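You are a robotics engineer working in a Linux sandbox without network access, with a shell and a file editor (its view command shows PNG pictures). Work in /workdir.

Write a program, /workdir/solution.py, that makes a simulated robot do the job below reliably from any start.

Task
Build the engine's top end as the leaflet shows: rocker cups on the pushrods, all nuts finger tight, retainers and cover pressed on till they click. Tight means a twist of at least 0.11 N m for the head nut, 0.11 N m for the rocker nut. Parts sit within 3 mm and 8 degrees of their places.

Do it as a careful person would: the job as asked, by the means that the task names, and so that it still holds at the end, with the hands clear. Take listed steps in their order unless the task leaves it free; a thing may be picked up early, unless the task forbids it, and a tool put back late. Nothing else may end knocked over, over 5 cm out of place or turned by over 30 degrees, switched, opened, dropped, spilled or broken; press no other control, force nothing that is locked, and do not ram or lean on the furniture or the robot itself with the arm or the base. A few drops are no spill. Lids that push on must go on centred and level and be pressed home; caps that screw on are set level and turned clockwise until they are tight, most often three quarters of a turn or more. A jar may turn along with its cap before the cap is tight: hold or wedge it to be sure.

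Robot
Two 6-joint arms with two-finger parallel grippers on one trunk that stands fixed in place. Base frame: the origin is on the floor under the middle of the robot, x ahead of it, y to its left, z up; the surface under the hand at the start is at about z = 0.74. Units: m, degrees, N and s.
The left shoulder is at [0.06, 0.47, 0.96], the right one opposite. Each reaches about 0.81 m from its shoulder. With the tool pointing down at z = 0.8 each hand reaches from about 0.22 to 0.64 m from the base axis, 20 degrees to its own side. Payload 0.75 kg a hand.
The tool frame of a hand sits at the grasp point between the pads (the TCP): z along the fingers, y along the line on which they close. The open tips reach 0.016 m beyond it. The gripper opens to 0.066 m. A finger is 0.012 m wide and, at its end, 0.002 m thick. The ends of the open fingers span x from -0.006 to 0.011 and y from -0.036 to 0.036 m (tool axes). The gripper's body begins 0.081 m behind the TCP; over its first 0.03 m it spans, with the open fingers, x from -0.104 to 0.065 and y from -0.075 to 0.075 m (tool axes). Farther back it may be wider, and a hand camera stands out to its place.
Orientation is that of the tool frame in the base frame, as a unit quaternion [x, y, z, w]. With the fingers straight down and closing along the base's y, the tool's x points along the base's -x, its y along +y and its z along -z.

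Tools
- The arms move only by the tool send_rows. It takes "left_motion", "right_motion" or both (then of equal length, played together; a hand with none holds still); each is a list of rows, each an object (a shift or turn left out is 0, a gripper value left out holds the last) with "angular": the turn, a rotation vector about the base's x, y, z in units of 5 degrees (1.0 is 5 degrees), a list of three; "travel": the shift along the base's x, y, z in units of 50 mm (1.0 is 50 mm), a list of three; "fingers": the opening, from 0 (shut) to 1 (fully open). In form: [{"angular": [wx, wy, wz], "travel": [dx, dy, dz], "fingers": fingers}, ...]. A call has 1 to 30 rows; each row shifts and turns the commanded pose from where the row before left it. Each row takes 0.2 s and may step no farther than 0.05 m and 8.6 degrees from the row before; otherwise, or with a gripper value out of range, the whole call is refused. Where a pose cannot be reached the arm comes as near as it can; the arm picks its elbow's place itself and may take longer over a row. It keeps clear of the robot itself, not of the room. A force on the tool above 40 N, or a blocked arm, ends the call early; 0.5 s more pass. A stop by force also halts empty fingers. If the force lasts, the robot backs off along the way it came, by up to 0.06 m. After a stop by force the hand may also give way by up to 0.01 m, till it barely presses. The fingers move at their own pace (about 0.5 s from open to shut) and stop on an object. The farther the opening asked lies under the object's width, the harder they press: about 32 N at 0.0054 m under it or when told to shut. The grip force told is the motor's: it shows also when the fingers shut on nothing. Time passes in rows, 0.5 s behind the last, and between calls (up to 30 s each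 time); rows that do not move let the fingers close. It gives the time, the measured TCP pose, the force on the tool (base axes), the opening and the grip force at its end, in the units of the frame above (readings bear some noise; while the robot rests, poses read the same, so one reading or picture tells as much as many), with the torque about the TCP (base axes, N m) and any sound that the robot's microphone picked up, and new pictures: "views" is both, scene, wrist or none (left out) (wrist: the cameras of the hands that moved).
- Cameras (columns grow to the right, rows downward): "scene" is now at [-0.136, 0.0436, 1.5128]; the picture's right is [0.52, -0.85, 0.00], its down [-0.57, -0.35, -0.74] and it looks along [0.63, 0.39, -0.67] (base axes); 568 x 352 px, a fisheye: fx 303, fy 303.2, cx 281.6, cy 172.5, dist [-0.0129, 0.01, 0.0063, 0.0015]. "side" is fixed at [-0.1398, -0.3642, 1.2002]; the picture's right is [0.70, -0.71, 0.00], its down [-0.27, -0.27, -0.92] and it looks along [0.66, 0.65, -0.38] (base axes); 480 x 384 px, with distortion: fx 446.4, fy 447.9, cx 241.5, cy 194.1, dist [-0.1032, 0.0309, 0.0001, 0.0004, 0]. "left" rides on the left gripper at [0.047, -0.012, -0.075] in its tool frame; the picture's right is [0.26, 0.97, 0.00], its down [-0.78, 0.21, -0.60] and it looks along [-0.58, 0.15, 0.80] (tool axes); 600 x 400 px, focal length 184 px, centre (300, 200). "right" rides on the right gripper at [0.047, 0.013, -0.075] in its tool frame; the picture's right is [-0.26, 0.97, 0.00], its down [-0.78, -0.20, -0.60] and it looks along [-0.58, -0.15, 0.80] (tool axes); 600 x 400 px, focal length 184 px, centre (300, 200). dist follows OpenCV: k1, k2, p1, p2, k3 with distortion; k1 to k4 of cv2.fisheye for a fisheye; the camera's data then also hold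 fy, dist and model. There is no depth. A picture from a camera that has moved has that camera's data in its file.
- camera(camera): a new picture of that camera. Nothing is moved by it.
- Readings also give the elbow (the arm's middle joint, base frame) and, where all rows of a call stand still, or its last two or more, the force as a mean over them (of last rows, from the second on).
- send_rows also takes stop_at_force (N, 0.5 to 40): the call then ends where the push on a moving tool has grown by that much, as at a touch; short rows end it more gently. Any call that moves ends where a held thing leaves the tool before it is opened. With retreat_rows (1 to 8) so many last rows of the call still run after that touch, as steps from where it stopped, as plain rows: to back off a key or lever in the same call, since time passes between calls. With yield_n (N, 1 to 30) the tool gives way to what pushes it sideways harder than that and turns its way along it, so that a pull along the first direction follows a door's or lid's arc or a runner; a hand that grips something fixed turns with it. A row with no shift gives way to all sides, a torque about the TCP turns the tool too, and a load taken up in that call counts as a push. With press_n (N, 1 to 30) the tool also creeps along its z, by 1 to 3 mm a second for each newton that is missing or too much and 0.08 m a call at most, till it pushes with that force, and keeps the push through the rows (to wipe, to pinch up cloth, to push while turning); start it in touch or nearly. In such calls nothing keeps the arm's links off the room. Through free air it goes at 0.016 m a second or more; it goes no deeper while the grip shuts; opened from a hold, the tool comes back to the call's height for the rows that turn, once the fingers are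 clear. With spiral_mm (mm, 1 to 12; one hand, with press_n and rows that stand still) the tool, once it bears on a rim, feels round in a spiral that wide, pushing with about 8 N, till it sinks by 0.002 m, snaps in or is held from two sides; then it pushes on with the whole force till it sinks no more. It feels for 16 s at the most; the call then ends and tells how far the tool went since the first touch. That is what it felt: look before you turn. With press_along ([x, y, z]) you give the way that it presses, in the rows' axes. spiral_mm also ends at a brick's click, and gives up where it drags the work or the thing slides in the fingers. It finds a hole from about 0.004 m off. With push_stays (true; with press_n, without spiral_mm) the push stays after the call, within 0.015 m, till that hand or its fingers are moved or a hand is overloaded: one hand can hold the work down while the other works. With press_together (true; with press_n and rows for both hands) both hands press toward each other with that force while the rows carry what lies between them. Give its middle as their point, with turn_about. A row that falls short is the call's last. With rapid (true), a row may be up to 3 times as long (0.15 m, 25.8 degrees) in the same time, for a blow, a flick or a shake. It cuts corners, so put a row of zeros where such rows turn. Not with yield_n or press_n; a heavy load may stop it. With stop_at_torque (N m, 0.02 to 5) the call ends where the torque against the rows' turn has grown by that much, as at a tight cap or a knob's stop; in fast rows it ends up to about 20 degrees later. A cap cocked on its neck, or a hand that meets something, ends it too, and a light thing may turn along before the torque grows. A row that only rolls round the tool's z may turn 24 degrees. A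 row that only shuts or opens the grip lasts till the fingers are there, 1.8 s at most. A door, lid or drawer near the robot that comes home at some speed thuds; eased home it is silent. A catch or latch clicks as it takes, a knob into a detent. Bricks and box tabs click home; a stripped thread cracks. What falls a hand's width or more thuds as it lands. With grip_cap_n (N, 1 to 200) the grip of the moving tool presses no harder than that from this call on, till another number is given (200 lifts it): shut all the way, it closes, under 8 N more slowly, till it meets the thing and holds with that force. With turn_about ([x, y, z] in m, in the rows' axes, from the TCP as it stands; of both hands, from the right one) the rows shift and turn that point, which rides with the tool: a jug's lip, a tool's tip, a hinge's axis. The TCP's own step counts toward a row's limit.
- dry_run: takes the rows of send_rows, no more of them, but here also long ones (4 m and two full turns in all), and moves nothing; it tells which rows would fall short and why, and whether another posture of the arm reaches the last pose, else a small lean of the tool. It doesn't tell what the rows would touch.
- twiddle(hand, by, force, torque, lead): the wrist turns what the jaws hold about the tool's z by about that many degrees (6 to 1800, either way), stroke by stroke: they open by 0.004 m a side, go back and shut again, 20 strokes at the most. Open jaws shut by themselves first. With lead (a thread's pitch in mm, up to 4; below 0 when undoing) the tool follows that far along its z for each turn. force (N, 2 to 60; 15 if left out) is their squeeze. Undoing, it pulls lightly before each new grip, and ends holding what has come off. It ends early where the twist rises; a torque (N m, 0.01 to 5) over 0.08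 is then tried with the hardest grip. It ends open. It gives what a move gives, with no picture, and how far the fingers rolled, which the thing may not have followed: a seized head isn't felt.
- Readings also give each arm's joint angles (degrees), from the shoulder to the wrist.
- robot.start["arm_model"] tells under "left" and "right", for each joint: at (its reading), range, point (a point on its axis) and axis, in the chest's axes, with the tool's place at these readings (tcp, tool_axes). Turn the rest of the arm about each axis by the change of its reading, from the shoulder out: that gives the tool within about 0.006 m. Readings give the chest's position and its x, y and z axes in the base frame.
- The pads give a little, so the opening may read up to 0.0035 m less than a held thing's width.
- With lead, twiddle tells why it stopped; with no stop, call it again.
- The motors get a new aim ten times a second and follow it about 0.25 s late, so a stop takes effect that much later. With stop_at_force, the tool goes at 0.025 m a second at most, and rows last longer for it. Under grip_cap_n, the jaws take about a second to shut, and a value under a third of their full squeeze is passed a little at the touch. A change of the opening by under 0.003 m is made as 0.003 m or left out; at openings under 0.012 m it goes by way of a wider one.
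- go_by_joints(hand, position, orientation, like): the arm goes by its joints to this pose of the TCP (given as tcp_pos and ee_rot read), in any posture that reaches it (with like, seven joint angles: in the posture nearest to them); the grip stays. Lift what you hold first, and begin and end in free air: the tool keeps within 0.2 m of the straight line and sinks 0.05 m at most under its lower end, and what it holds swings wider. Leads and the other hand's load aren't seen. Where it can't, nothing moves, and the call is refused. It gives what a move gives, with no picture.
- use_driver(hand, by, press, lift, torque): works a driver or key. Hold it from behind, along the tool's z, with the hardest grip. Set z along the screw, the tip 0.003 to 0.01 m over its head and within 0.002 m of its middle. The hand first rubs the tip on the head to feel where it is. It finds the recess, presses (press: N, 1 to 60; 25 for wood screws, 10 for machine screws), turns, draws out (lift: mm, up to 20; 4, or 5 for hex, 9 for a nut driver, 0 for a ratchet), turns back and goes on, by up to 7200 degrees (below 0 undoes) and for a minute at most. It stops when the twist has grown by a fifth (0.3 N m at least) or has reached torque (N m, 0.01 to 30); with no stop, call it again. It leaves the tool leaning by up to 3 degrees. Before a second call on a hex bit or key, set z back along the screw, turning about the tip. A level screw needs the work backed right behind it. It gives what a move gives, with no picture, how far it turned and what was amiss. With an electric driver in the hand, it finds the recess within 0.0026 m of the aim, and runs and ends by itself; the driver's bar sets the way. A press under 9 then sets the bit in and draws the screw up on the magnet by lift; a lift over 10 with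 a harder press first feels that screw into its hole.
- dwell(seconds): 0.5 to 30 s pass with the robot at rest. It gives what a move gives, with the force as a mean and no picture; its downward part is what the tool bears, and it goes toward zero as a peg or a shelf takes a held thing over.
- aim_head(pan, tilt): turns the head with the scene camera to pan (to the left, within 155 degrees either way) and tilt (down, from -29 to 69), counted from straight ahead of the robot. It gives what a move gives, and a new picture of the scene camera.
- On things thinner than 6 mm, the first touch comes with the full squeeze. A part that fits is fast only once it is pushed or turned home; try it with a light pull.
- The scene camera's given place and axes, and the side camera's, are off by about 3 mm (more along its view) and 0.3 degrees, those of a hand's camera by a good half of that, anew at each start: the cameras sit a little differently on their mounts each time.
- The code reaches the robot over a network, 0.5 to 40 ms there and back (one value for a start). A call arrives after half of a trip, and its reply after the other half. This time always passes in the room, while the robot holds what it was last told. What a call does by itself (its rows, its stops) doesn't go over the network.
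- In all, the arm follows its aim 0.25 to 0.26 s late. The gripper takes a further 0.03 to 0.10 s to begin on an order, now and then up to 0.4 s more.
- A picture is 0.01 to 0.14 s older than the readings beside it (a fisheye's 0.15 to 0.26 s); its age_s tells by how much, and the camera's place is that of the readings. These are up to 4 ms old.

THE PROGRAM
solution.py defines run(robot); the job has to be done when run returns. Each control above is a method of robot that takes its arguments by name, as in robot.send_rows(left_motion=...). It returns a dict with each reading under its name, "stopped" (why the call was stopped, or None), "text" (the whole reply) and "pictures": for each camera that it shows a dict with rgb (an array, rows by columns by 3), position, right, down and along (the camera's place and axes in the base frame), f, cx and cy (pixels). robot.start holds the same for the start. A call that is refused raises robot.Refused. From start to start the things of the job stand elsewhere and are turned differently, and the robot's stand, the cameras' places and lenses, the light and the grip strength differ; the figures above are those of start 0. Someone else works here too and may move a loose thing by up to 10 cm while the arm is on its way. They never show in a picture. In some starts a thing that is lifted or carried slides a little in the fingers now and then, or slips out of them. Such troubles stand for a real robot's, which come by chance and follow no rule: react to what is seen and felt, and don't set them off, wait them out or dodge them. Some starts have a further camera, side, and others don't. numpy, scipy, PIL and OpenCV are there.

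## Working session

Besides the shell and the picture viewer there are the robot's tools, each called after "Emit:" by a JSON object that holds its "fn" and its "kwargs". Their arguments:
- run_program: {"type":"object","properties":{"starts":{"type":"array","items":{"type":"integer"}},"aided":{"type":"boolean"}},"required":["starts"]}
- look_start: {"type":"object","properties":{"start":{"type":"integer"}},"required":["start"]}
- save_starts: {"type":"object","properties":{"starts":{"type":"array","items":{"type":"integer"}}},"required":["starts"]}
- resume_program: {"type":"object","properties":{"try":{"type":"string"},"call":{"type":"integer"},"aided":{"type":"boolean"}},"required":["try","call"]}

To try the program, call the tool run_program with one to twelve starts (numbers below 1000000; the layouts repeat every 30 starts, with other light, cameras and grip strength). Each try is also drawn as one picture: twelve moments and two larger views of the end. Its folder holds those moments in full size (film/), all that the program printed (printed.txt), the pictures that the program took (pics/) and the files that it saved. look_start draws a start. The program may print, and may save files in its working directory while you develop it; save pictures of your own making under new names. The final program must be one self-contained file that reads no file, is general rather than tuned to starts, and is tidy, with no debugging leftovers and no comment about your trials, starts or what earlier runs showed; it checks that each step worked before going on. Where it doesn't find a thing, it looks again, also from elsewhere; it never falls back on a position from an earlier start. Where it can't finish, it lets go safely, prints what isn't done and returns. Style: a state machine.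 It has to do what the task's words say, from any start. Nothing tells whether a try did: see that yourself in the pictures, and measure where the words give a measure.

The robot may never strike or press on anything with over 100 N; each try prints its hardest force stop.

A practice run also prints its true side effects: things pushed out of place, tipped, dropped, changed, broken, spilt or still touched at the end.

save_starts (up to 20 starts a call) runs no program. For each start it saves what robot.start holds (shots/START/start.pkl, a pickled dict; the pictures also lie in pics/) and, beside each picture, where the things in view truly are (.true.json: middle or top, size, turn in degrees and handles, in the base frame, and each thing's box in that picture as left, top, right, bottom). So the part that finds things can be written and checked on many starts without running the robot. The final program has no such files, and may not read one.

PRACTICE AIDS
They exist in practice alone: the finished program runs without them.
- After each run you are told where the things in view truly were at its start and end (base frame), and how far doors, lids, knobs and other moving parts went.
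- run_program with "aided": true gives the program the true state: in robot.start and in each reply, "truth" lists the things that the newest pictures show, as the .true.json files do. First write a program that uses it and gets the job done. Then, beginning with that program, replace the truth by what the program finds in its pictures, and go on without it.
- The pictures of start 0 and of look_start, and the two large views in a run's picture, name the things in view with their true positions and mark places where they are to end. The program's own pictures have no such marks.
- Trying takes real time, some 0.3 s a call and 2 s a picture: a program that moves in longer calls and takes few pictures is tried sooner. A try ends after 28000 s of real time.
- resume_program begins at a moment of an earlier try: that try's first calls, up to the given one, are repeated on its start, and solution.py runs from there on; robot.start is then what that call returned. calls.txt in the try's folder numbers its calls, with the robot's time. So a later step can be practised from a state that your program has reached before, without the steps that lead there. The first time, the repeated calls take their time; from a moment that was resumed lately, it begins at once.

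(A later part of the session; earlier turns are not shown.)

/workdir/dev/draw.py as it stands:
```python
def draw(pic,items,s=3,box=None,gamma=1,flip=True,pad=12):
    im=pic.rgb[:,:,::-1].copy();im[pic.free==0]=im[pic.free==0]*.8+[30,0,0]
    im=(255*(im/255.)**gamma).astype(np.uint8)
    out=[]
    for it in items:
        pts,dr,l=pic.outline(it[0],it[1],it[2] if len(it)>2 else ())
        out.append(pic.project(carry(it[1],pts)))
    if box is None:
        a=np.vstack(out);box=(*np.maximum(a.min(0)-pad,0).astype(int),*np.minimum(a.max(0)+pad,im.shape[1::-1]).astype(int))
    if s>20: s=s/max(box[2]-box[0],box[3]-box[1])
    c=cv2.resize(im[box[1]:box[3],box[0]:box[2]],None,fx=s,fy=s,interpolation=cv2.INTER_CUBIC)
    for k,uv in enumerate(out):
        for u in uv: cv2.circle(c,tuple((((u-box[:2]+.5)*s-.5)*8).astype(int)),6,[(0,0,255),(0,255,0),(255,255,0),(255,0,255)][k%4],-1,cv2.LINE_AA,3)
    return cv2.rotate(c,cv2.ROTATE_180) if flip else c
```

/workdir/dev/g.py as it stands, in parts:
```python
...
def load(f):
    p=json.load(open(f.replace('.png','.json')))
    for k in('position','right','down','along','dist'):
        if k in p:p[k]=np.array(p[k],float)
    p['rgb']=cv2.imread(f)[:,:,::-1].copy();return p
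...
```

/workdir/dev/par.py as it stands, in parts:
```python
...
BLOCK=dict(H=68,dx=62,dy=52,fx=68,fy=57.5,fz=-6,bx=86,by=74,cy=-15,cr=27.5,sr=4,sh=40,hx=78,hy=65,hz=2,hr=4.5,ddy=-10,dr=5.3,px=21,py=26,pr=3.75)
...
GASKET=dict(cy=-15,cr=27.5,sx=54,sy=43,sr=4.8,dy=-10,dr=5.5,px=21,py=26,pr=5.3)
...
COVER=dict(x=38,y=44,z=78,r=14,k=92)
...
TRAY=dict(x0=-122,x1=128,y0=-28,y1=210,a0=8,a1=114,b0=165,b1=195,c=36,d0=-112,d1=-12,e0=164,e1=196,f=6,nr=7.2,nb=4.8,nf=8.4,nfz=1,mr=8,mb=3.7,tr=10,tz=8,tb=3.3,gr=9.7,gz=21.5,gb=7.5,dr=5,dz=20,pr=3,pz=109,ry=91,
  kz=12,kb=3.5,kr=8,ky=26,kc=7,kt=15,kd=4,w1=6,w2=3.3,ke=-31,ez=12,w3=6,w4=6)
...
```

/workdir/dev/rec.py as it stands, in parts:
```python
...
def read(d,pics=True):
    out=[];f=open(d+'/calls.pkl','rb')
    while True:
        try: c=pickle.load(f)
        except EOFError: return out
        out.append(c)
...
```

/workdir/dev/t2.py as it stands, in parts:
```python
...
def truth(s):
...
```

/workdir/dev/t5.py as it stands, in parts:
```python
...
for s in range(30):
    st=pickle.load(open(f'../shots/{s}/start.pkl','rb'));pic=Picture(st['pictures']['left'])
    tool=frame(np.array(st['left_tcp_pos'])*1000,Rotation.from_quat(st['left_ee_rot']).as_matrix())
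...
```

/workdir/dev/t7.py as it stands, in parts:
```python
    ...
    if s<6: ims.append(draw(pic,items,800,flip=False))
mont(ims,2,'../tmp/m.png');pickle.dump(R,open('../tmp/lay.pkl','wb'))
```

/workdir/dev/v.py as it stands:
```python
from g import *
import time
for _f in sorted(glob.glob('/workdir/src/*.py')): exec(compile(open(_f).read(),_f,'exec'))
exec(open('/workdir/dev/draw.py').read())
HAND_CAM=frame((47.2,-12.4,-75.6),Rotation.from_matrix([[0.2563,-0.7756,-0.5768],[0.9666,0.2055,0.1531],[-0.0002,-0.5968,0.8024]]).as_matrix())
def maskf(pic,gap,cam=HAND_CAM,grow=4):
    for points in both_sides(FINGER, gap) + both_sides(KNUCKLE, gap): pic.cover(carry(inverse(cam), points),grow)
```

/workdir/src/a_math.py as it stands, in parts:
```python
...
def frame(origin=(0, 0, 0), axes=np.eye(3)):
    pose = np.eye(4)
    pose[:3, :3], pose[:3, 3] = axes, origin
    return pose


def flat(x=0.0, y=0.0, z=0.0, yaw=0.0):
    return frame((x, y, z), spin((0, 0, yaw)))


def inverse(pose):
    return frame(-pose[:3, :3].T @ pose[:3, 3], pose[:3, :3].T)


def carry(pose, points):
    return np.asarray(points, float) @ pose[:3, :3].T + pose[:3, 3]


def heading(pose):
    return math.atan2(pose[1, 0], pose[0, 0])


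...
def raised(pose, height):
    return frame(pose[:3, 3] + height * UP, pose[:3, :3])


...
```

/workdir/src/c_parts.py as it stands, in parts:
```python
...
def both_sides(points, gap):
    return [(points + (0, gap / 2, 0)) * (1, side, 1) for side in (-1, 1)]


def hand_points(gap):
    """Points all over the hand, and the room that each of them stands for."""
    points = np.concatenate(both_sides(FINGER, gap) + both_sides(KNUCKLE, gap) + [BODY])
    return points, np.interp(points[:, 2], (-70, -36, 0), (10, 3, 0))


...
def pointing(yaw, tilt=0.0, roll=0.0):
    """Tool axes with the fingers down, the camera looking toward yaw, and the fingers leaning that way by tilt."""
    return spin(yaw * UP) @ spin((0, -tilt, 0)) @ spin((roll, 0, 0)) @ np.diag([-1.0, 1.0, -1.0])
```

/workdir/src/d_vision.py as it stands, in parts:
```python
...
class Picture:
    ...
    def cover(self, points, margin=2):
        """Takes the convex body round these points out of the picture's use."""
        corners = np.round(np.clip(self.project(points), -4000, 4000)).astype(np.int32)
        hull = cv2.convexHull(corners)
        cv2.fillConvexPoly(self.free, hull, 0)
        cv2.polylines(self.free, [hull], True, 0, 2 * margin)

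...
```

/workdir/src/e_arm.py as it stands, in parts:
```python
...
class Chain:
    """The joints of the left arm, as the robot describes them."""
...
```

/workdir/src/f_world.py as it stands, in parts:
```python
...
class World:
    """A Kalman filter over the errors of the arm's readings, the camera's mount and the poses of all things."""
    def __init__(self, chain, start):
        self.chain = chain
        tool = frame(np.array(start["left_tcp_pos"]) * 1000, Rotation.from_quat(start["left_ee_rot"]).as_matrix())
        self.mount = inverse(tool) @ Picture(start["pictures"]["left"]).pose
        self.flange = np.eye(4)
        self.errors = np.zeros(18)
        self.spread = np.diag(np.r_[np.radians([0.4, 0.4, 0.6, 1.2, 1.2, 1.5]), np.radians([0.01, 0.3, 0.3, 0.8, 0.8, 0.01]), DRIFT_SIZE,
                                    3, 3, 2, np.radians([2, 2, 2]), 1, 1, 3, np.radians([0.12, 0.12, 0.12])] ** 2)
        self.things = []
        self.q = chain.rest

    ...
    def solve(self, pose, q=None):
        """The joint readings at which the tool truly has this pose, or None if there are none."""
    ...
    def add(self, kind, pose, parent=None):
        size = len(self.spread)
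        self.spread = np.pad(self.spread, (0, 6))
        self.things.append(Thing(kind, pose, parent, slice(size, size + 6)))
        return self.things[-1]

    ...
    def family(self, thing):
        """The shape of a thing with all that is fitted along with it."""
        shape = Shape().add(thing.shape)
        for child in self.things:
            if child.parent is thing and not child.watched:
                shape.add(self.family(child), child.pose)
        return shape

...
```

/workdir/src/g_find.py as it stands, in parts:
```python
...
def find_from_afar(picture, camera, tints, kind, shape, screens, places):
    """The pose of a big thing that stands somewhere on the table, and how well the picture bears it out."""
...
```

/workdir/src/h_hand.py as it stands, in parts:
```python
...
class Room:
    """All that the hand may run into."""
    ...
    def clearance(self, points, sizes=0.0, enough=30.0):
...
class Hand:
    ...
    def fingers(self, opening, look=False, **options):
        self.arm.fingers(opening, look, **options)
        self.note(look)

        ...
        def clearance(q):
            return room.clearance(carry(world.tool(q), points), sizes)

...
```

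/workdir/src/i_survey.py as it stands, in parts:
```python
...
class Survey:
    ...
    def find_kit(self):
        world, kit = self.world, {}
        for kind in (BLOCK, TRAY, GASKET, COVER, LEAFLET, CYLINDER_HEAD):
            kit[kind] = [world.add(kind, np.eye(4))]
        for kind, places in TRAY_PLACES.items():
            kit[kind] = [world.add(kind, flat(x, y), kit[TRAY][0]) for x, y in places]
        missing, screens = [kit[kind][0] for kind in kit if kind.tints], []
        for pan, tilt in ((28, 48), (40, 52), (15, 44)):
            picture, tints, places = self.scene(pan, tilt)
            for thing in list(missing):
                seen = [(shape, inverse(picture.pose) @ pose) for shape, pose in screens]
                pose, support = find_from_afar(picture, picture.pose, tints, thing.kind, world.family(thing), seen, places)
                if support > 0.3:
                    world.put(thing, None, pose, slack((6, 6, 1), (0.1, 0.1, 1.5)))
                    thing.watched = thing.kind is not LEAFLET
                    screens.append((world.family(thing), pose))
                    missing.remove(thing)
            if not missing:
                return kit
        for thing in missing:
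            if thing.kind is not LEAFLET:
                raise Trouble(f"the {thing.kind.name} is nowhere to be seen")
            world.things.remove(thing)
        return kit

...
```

```bash
cd /workdir/src; python3 - <<'E'
s=open('f_world.py').read()
s=s.replace("np.radians([0.4, 0.4, 0.6, 1.2, 1.2, 1.5]), np.radians([0.01, 0.3, 0.3, 0.8, 0.8, 0.01])","np.radians([1.2, 0.6, 0.8, 3.5, 2.5, 2.5]), np.radians([0.01, 0.3, 0.3, 0.6, 0.6, 0.01])")
s=s.replace("3, 3, 2, np.radians([2, 2, 2]), 1, 1, 3","0.5, 0.5, 0.5, np.radians([0.3, 0.3, 0.3]), 1, 1, 3")
open('f_world.py','w').write(s)
s=open('i_survey.py').read()
s=s.replace('''                seen = [(shape, inverse(picture.pose) @ pose) for shape, pose in screens]
                pose, support = find_from_afar(picture, picture.pose, tints, thing.kind, world.family(thing), seen, places)
''','''                for other in found:
                    picture.cover(carry(inverse(picture.pose) @ other.pose, other.kind.skin), 1)
                pose, support = find_from_afar(picture, picture.pose, tints, thing.kind, world.family(thing), (), places)
''').replace("screens.append((world.family(thing), pose))","found.append(thing)").replace("missing, screens =","missing, found =")
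open('i_survey.py','w').write(s)
E
cat > j_plan.py <<'E'
# ------------------------------------------------------------------ choosing grips

HOVER = 40.0


def grip_pose(kind, pose, axes, rake=0.0):
    """The tool's pose for taking a thing at pose; with rake, the thing lies that far off the middle of the fingers."""
    tool = frame(carry(pose, kind.at) - axes @ (kind.pinch + (0, rake, 0)), axes)
    lowest = carry(tool, np.concatenate(both_sides(TIP_CORNERS, kind.width + 2 * abs(rake))))[:, 2].min()
    return raised(tool, pose[2, 3] + kind.low - lowest)


def reach(world, tool):
    return norm(tool[:3, 3] - WRIST * tool[:3, 2] - world.chain.shoulder)


def stance_cost(world, room, tool, opening, rise):
    """How awkward it is to come down by `rise` to this pose of the tool; None if it cannot be done."""
    if max(reach(world, tool), reach(world, raised(tool, rise))) > REACH + 8:
        return None
    q, above = world.solve(tool), world.solve(raised(tool, rise))
    if q is None or above is None or min(q[2], above[2]) < 30 * DEG or abs(q[4]) < 10 * DEG:
        return None
    points, sizes = hand_points(opening)
    clear = [room.clearance(carry(raised(tool, height), points), sizes, 10) for height in (0, 6, 18)]
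    if min(clear) < -1.5:
        return None
    return (3 * max(0.0, 1 - min(clear)) + 0.4 * max(0.0, 7 - min(clear[1:])) + (q[5] / (80 * DEG)) ** 2
            + (q[3] / (50 * DEG)) ** 2 + max(0.0, 45 - q[2] / DEG) / 10)


class Grip:
    def __init__(self, thing, yaw, tilt, roll, rake):
        self.kind, self.yaw, self.tilt, self.roll, self.rake = thing.kind, yaw, tilt, roll, rake
        self.opening = min(OPEN, thing.kind.width + thing.kind.spare + 2 * abs(rake))

    def tool(self, pose):
        """Round things are gripped at a yaw in the room, all others at a yaw of their own."""
        yaw = self.yaw + (heading(pose) if self.kind.closings else 0.0)
        return grip_pose(self.kind, pose, pointing(yaw, self.tilt, self.roll), self.rake)


def choose_grip(world, thing, tilts, target=None, rise=HOVER):
    """The handiest grip on a thing; if a target is given, the same grip must serve there too."""
    kind, pose, room = thing.kind, world.pose(thing), Room(world, [thing])
    yaws = np.radians([c - 90 for c in kind.closings] if kind.closings else range(-180, 180, 12))
    best = (math.inf, None)
    for rake, roll in ((0, 0), (9, 0), (-9, 0), (18, 0), (-18, 0), (18, 8), (-18, -8), (18, -8), (-18, 8)):
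        for tilt in tilts:
            for yaw in yaws:
                cost = abs(tilt) / 8 + abs(rake) / 3 + abs(roll)
                grip = Grip(thing, yaw, tilt * DEG, roll * DEG, rake)
                stances = [grip.tool(pose)] + ([] if target is None else [target @ inverse(pose) @ grip.tool(pose)])
                for tool, opening in zip(stances, (grip.opening, kind.width + 8)):
                    more = stance_cost(world, room, tool, opening, rise) if cost < best[0] else None
                    cost = math.inf if more is None else cost + more
                if cost < best[0]:
                    best = cost, grip
        if kind is not ROCKER:
            break
    return best[1]
E
cd ../dev; cat > t9.py <<'E'
from v import *
from t2 import truth
R=pickle.load(open('../tmp/lay.pkl','rb'))
for s in range(30):
    st=pickle.load(open(f'../shots/{s}/start.pkl','rb'));c=Chain(st);w=World(c,st);o=truth(s)
    B=R[s]['block'] if R[s]['block'][0,3]<600 else flat(455,340,822,-90*DEG)
    blk=w.add(BLOCK,B);tr=w.add(TRAY,o['tray']);kit={}
    kit[GASKET]=[w.add(GASKET,raised(o['gasket'],-2))];kit[CYLINDER_HEAD]=[w.add(CYLINDER_HEAD,raised(o['head'],-31.5))];kit[COVER]=[w.add(COVER,R[s]['cover'])]
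    for k,ps in TRAY_PLACES.items(): kit[k]=[w.add(k,flat(x,y),tr) for x,y in ps]
    line='%2d '%s;t0=time.time()
    for k in(DOWEL,GASKET,CYLINDER_HEAD,HEAD_NUT,SPRING,RETAINER,PUSHROD,ROCKER,ROCKER_NUT,COVER):
        line+=' '+k.name.replace(' ','')[:5]+':'
        for t in kit[k]:
            tg={GASKET:B,CYLINDER_HEAD:raised(B,2),ROCKER:B@flat(21,0,75)}.get(k)
            g=choose_grip(w,t,range(0,52,4),tg,45 if k is PUSHROD else 30)
            line+=' --' if g is None else ' %d'%round(g.tilt/DEG)+('k%d'%g.rake if g.rake else '')+('r%d'%round(g.roll/DEG) if g.roll else '')
            w.things.remove(t)
    print(line,'%.0fs'%(time.time()-t0))
E
python3 t9.py
```

```text
 0  dowel: 16 20 gaske: -- head: 0 headn: 0 0 0 0 sprin: 0 8 retai: 0 0 pushr: 28 36 rocke: 4 12 rocke: 8 24 cover: 0 1s
 1  dowel: 20 24 gaske: -- head: 0 headn: 0 0 0 0 sprin: 4 8 retai: 0 0 pushr: 32 40 rocke: 8 12 rocke: 12 24 cover: 0 1s
 2  dowel: 0 12 gaske: -- head: 0 headn: 0 0 0 0 sprin: 0 8 retai: 0 0 pushr: 8 16 rocke: 0 0 rocke: 0 4 cover: 0 2s
 3  dowel: 0 12 gaske: -- head: 0 headn: 0 0 0 8 sprin: 0 8 retai: 0 0 pushr: 28 40 rocke: 8 28k-9 rocke: 24 40 cover: 0 1s
 4  dowel: 0 12 gaske: -- head: 0 headn: 0 0 0 0 sprin: 0 8 retai: 0 0 pushr: 8 16 rocke: 0 0 rocke: 0 8 cover: 0 2s
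 5  dowel: 0 12 gaske: -- head: 0 headn: 0 0 0 0 sprin: 0 8 retai: 0 0 pushr: 16 24 rocke: 0 0 rocke: 0 8 cover: 0 1s
 6  dowel: 8 16 gaske: -- head: 0 headn: 0 0 0 0 sprin: 0 8 retai: 0 0 pushr: 24 32 rocke: 0 4 rocke: 4 16 cover: 0 1s
 7  dowel: 0 12 gaske: -- head: 0 headn: 0 0 0 0 sprin: 0 8 retai: 0 0 pushr: 16 24 rocke: 0 0 rocke: 0 12 cover: 0 2s
 8  dowel: 4 12 gaske: -- head: 0 headn: 0 0 0 0 sprin: 0 8 retai: 0 0 pushr: 8 20 rocke: 0 0 rocke: 8 16 cover: 0 2s
 9  dowel: 0 12 gaske: -- head: 0 headn: 0 0 0 0 sprin: 0 8 retai: 0 0 pushr: 8 16 rocke: 0 0 rocke: 0 8 cover: 0 2s
10  dowel: 12 20 gaske: -- head: 0 headn: 0 0 0 4 sprin: 0 8 retai: 0 0 pushr: 32 44 rocke: 12 24 rocke: 20 36 cover: 0 1s
11  dowel: 16 24 gaske: -- head: 0 headn: 0 0 0 0 sprin: 0 8 retai: 0 0 pushr: 36 44 rocke: 8 20 rocke: 16 32 cover: 0 1s
12  dowel: 0 12 gaske: -- head: 0 headn: 0 0 0 0 sprin: 0 8 retai: 0 0 pushr: 8 16 rocke: 0 0 rocke: 0 8 cover: 0 2s
13  dowel: 16 12 gaske: -- head: 0 headn: 0 0 0 0 sprin: 0 8 retai: 0 0 pushr: 0 12 rocke: 0 0 rocke: 0 4 cover: 0 3s
14  dowel: 0 12 gaske: -- head: 0 headn: 0 0 0 0 sprin: 0 8 retai: 0 0 pushr: 16 28 rocke: 0 8 rocke: 12 20 cover: 0 2s
15  dowel: 0 12 gaske: -- head: 0 headn: 0 0 0 4 sprin: 0 8 retai: 0 0 pushr: 24 36 rocke: 0 20 rocke: 20 32 cover: 0 2s
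16  dowel: 8 12 gaske: -- head: 0 headn: 0 0 0 0 sprin: 0 8 retai: 0 0 pushr: 24 32 rocke: 0 8 rocke: 8 20 cover: 0 1s
17  dowel: 0 12 gaske: -- head: 0 headn: 0 0 0 0 sprin: 0 8 retai: 0 0 pushr: 12 20 rocke: 0 0 rocke: 0 8 cover: 0 2s
18  dowel: 0 12 gaske: -- head: 0 headn: 0 0 0 0 sprin: 0 8 retai: 0 0 pushr: 12 20 rocke: 0 0 rocke: 0 12 cover: 0 2s
19  dowel: 0 12 gaske: -- head: 0 headn: 0 0 0 0 sprin: 0 8 retai: 0 0 pushr: 12 16 rocke: 0 0 rocke: 0 4 cover: 0 2s
20  dowel: 0 12 gaske: -- head: 0 headn: 0 0 0 0 sprin: 0 8 retai: 0 0 pushr: 8 16 rocke: 0 0 rocke: 0 4 cover: 0 2s
21  dowel: 0 12 gaske: -- head: 0 headn: 0 0 0 0 sprin: 0 8 retai: 0 0 pushr: 8 20 rocke: 0 0 rocke: 0 12 cover: 0 2s
22  dowel: 0 12 gaske: -- head: 0 headn: 0 0 4 20 sprin: 0 8 retai: 0 0 pushr: 20 36 rocke: 8k-9 24k-18r-8 rocke: 32 36 cover: 0 2s
23  dowel: 0 12 gaske: -- head: 0 headn: 0 0 0 0 sprin: 0 8 retai: 0 0 pushr: 12 24 rocke: 0 4 rocke: 8 20 cover: 8 2s
24  dowel: 16 20 gaske: -- head: 0 headn: 0 0 0 0 sprin: 0 8 retai: 0 0 pushr: 28 32 rocke: 0 8 rocke: 4 16 cover: 0 1s
25  dowel: 4 12 gaske: -- head: 0 headn: 0 0 0 4 sprin: 0 8 retai: 0 0 pushr: 28 40 rocke: 8 24 rocke: 20 32 cover: 0 1s
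26  dowel: 0 12 gaske: -- head: 0 headn: 0 0 0 8 sprin: 0 8 retai: 0 0 pushr: 8 24 rocke: 0 12k-9 rocke: 16 20 cover: 0 2s
27  dowel: 0 12 gaske: -- head: 0 headn: 0 0 0 0 sprin: 0 8 retai: 0 0 pushr: 12 24 rocke: 0 0 rocke: 4 12 cover: 0 2s
28  dowel: 12 16 gaske: -- head: 0 headn: 0 0 0 0 sprin: 0 8 retai: 0 0 pushr: 24 32 rocke: 0 4 rocke: 4 16 cover: 0 1s
29  dowel: 12 16 gaske: -- head: 0 headn: 0 0 0 0 sprin: 0 8 retai: 0 0 pushr: 24 32 rocke: 0 4 rocke: 0 16 cover: 0 1s
```

```bash
cd /workdir; ls -la . src dev runs | head -100; wc -l src/*.py; cat src/a_math.py src/b_shape.py
```

```text
.:
total 40
drwxr-xr-x  9 agent agent 4096 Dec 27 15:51 .
drwxr-xr-x 22 root  root  4096 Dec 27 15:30 ..
drwxr-xr-x  3 agent agent 4096 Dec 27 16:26 dev
drwxr-xr-x  2 agent agent 4096 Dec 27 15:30 pics
drwxr-xr-x  8 agent agent 4096 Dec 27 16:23 runs
drwxr-xr-x 32 agent agent 4096 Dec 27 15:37 shots
-rw-r--r--  1 agent agent   64 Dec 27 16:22 solution.py
drwxr-xr-x  2 agent agent 4096 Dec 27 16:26 src
drwxr-xr-x  3 agent agent 4096 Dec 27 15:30 start0
drwxr-xr-x  2 agent agent 4096 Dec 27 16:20 tmp

dev:
total 100
drwxr-xr-x 3 agent agent 4096 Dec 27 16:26 .
drwxr-xr-x 9 agent agent 4096 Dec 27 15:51 ..
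drwxr-xr-x 2 agent agent 4096 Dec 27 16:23 __pycache__
-rw-r--r-- 1 agent agent  317 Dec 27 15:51 ba1.py
-rw-r--r-- 1 agent agent 1060 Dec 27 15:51 ba2.py
-rw-r--r-- 1 agent agent  860 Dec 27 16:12 draw.py
-rw-r--r-- 1 agent agent 2849 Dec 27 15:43 ex.py
-rw-r--r-- 1 agent agent 2439 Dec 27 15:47 g.py
-rw-r--r-- 1 agent agent 1267 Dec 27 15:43 kin.py
-rw-r--r-- 1 agent agent  761 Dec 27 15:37 mont.py
-rw-r--r-- 1 agent agent 6299 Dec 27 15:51 par.py
-rw-r--r-- 1 agent agent 1020 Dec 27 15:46 plot.py
-rw-r--r-- 1 agent agent 1629 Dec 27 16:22 rec.py
-rw-r--r-- 1 agent agent 1351 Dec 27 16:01 t1.py
-rw-r--r-- 1 agent agent 1446 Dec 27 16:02 t2.py
-rw-r--r-- 1 agent agent 1361 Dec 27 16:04 t3.py
-rw-r--r-- 1 agent agent  334 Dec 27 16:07 t4.py
-rw-r--r-- 1 agent agent 2273 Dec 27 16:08 t5.py
-rw-r--r-- 1 agent agent 1023 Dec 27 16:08 t6.py
-rw-r--r-- 1 agent agent 1105 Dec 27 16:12 t7.py
-rw-r--r-- 1 agent agent  343 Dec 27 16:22 t8.py
-rw-r--r-- 1 agent agent 1147 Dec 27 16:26 t9.py
-rw-r--r-- 1 agent agent  459 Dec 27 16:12 v.py
-rw-r--r-- 1 agent agent 1870 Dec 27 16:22 x1.py

runs:
total 32
drwxr-xr-x 8 agent agent 4096 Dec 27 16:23 .
drwxr-xr-x 9 agent agent 4096 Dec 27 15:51 ..
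drwxr-xr-x 3 agent agent 4096 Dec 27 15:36 002_start1
drwxr-xr-x 4 agent agent 4096 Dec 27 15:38 004_start0
drwxr-xr-x 4 agent agent 4096 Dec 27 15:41 005_start0
drwxr-xr-x 4 agent agent 4096 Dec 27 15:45 006_start0
drwxr-xr-x 4 agent agent 4096 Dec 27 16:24 007_start15
drwxr-xr-x 4 agent agent 4096 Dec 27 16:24 007_start23

src:
total 80
drwxr-xr-x 2 agent agent  4096 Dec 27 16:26 .
drwxr-xr-x 9 agent agent  4096 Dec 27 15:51 ..
-rw-r--r-- 1 agent agent  2549 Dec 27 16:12 a_math.py
-rw-r--r-- 1 agent agent  6162 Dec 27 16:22 b_shape.py
-rw-r--r-- 1 agent agent  9828 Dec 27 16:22 c_parts.py
-rw-r--r-- 1 agent agent 11531 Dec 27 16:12 d_vision.py
-rw-r--r-- 1 agent agent  7690 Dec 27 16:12 e_arm.py
-rw-r--r-- 1 agent agent  8134 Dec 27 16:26 f_world.py
-rw-r--r-- 1 agent agent  2522 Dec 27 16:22 g_find.py
-rw-r--r-- 1 agent agent  6492 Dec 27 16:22 h_hand.py
-rw-r--r-- 1 agent agent  3601 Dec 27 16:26 i_survey.py
-rw-r--r-- 1 agent agent  3117 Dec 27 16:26 j_plan.py
   92 src/a_math.py
  125 src/b_shape.py
  194 src/c_parts.py
  198 src/d_vision.py
  158 src/e_arm.py
  167 src/f_world.py
   45 src/g_find.py
  143 src/h_hand.py
   72 src/i_survey.py
   61 src/j_plan.py
 1255 total
import math

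import cv2
import numpy as np
from scipy.spatial.transform import Rotation

# ------------------------------------------------------------------ poses (mm, radians)

DEG = math.pi / 180
UP = np.array([0.0, 0.0, 1.0])
norm = np.linalg.norm


def unit(v):
    return np.asarray(v, float) / (norm(v) + 1e-12)


def spin(vector):
    return cv2.Rodrigues(np.asarray(vector, float))[0]


def spin_vector(matrix):
    return Rotation.from_matrix(matrix).as_rotvec()


def frame(origin=(0, 0, 0), axes=np.eye(3)):
    pose = np.eye(4)
    pose[:3, :3], pose[:3, 3] = axes, origin
    return pose


def flat(x=0.0, y=0.0, z=0.0, yaw=0.0):
    return frame((x, y, z), spin((0, 0, yaw)))


def inverse(pose):
    return frame(-pose[:3, :3].T @ pose[:3, 3], pose[:3, :3].T)


def carry(pose, points):
    return np.asarray(points, float) @ pose[:3, :3].T + pose[:3, 3]


def heading(pose):
    return math.atan2(pose[1, 0], pose[0, 0])


def wrap(angle, period=2 * math.pi):
    return (angle + period / 2) % period - period / 2


def difference(pose, other):
    """The shift and the turn, in the outer frame, that lead from other to pose."""
    return np.r_[pose[:3, 3] - other[:3, 3], spin_vector(pose[:3, :3] @ other[:3, :3].T)]


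def nudged(pose, change):
    return frame(pose[:3, 3] + change[:3], spin(change[3:]) @ pose[:3, :3])


def lean(pose):
    return math.acos(min(1.0, max(-1.0, pose[2, 2])))


def adjoint(pose):
    """Turns a motion given in a body's own frame into the same motion in the outer frame."""
    (x, y, z), axes = pose[:3, 3], pose[:3, :3]
    result = np.zeros((6, 6))
    result[:3, :3] = result[3:, 3:] = axes
    result[:3, 3:] = np.array([[0, -z, y], [z, 0, -x], [-y, x, 0]]) @ axes
    return result


def raised(pose, height):
    return frame(pose[:3, 3] + height * UP, pose[:3, :3])


def slack(shift, turn, about=np.eye(4)):
    """Columns of one-sigma motions of a body: shifts (mm) along and turns (degrees)
    round the axes of the frame `about`, which is given in the body's own frame."""
    axes, origin = about[:3, :3], about[:3, 3]
    columns = [np.r_[axes[:, i] * s, 0, 0, 0] for i, s in enumerate(np.broadcast_to(shift, 3)) if s]
    columns += [np.r_[np.cross(origin, axes[:, i]), axes[:, i]] * t * DEG
                for i, t in enumerate(np.broadcast_to(turn, 3)) if t]
    return np.array(columns).T


def moved(pose, motion):
    """The pose after a small motion given in the body's own frame."""
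    half = spin(motion[3:] / 2)
    return pose @ frame(half @ motion[:3], half @ half)


# ------------------------------------------------------------------ shapes


class Shape:
    """What a camera can see of a thing (edges, outlines of upright cylinders) and the room it fills."""

    def __init__(self):
        self.edges = np.zeros((0, 7))      # point, direction, length
        self.outlines = np.zeros((0, 6))   # point on the axis, radius, side, length
        self.boxes = []                    # pose, half sizes
        self.cylinders = []                # x, y, radius, bottom, top

    def line(self, a, b, step=3.0):
        a, b = np.array(a, float), np.array(b, float)
        length = norm(b - a)
        n = int(length / step + 0.63) or 1
        points = a + np.outer((np.arange(n) + 0.5) / n, b - a)
        self.edges = np.r_[self.edges, np.c_[points, np.tile(np.r_[unit(b - a), length / n], (n, 1))]]
        return self

    def path(self, corners, z, step=3.0):
        for a, b in zip(corners, list(corners[1:]) + [corners[0]]):
            self.line((*a, z), (*b, z), step)
        return self

    def rectangle(self, x0, x1, y0, y1, z, step=3.0):
        return self.path([(x0, y0), (x1, y0), (x1, y1), (x0, y1)], z, step)

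    def ring(self, x, y, z, r, n=14):
        a = (np.arange(n) + 0.5) * 2 * math.pi / n
        c, s = np.cos(a), np.sin(a)
        self.edges = np.r_[self.edges, np.c_[x + r * c, y + r * s, z + 0 * a, -s, c, 0 * a, 0 * a + 2 * math.pi * r / n]]
        return self

    def solid(self, x0, x1, y0, y1, z0, z1):
        self.boxes.append((flat((x0 + x1) / 2, (y0 + y1) / 2, (z0 + z1) / 2), np.array([x1 - x0, y1 - y0, z1 - z0]) / 2))
        return self

    def box(self, x0, x1, y0, y1, z0, z1, step=3.0, foot=True):
        self.solid(x0, x1, y0, y1, z0, z1).rectangle(x0, x1, y0, y1, z1, step)
        if foot:
            self.rectangle(x0, x1, y0, y1, z0, step)
        if z1 - z0 > 12:
            for x in (x0, x1):
                for y in (y0, y1):
                    self.line((x, y, z0), (x, y, z1), step)
        return self

    def rod(self, x, y, r, z0, z1, top=True, foot=False, step=2.0):
        self.cylinders.append((x, y, r, z0, z1))
        n = int((z1 - z0) / step + 0.63) or 1
        for side in (-1, 1):
            rows = [(x, y, z0 + (i + 0.5) * (z1 - z0) / n, r, side, (z1 - z0) / n) for i in range(n)]
            self.outlines = np.r_[self.outlines, rows]
        for z, wanted in ((z1, top), (z0, foot)):
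            if wanted:
                self.ring(x, y, z, r, 12 if r < 5.2 else 24)
        return self

    def add(self, other, pose=np.eye(4), seen=True):
        """Takes in another shape that stands upright at pose."""
        if seen:
            e, o = other.edges, other.outlines
            self.edges = np.r_[self.edges, np.c_[carry(pose, e[:, :3]), e[:, 3:6] @ pose[:3, :3].T, e[:, 6]]]
            self.outlines = np.r_[self.outlines, np.c_[carry(pose, o[:, :3]), o[:, 3:]]]
        self.boxes += [(pose @ p, h) for p, h in other.boxes]
        for x, y, r, z0, z1 in other.cylinders:
            x, y, z = carry(pose, (x, y, z0))
            self.cylinders.append((x, y, r, z, z + z1 - z0))
        return self

    def contour(self, eye):
        """Points, directions and lengths of all edges and outlines, as seen from eye."""
        o = self.outlines
        away = eye[:2] - o[:, :2]
        far = np.maximum(norm(away, axis=1), 1e-6)
        angle = np.arctan2(away[:, 1], away[:, 0]) + o[:, 4] * np.arccos(np.minimum(o[:, 3] / far, 1))
        points = o[:, :3] + o[:, 3:4] * np.c_[np.cos(angle), np.sin(angle), 0 * angle]
        return (np.r_[self.edges[:, :3], points], np.r_[self.edges[:, 3:6], np.tile(UP, (len(o), 1))],
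                np.r_[self.edges[:, 6], o[:, 5] * (far > 1.3 * o[:, 3])])

    def hides(self, eye, points, grow=-0.3):
        """Which of the points lie behind this shape, seen from eye."""
        hidden = np.zeros(len(points), bool)
        for pose, half in self.boxes:
            start = (eye - pose[:3, 3]) @ pose[:3, :3]
            ray = (points - eye) @ pose[:3, :3] + 1e-9
            a, b = (-half - grow - start) / ray, (half + grow - start) / ray
            enter, leave = np.minimum(a, b).max(1), np.maximum(a, b).min(1)
            hidden |= (enter < leave) & (enter < 1) & (leave > 0)
        if self.cylinders:
            x, y, r, z0, z1 = np.array(self.cylinders).T
            ray = (points - eye)[:, :, None] + 1e-9
            dx, dy = eye[0] - x, eye[1] - y
            aa = ray[:, 0] ** 2 + ray[:, 1] ** 2
            bb = (ray[:, 0] * dx + ray[:, 1] * dy) / aa
            root = np.sqrt(np.maximum(bb ** 2 - (dx ** 2 + dy ** 2 - (r + grow) ** 2) / aa, 0))
            a, b = (z0 - grow - eye[2]) / ray[:, 2], (z1 + grow - eye[2]) / ray[:, 2]
            enter, leave = np.maximum(-bb - root, np.minimum(a, b)), np.minimum(-bb + root, np.maximum(a, b))
            hidden |= ((enter < leave) & (enter < 1) & (leave > 0)).any(1)
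        return hidden

    def skin(self):
        """Points on the edges of its solids."""
        points = [np.zeros((0, 3))]
        for pose, half in self.boxes:
            grid = np.stack(np.meshgrid(*[np.linspace(-h, h, int(h / 8) + 2) for h in half]), -1).reshape(-1, 3)
            points.append(carry(pose, grid[(abs(grid) > half - 1e-6).sum(1) >= 2]))
        a = np.arange(8) * math.pi / 4
        for x, y, r, z0, z1 in self.cylinders:
            points += [np.c_[x + r * np.cos(a), y + r * np.sin(a), 0 * a + z] for z in np.linspace(z0, z1, int((z1 - z0) / 15) + 2)]
        return np.concatenate(points)

    def distance(self, points):
        """How far each point is from the shape; below zero inside it."""
        best = np.full(len(points), 1e6)
        for pose, half in self.boxes:
            d = abs((points - pose[:3, 3]) @ pose[:3, :3]) - half
            best = np.minimum(best, norm(np.maximum(d, 0), axis=1) + np.minimum(d.max(1), 0))
        for x, y, r, z0, z1 in self.cylinders:
            d = np.c_[np.hypot(points[:, 0] - x, points[:, 1] - y) - r, abs(points[:, 2] - (z0 + z1) / 2) - (z1 - z0) / 2]
            best = np.minimum(best, norm(np.maximum(d, 0), axis=1) + np.minimum(d.max(1), 0))
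        return best
```

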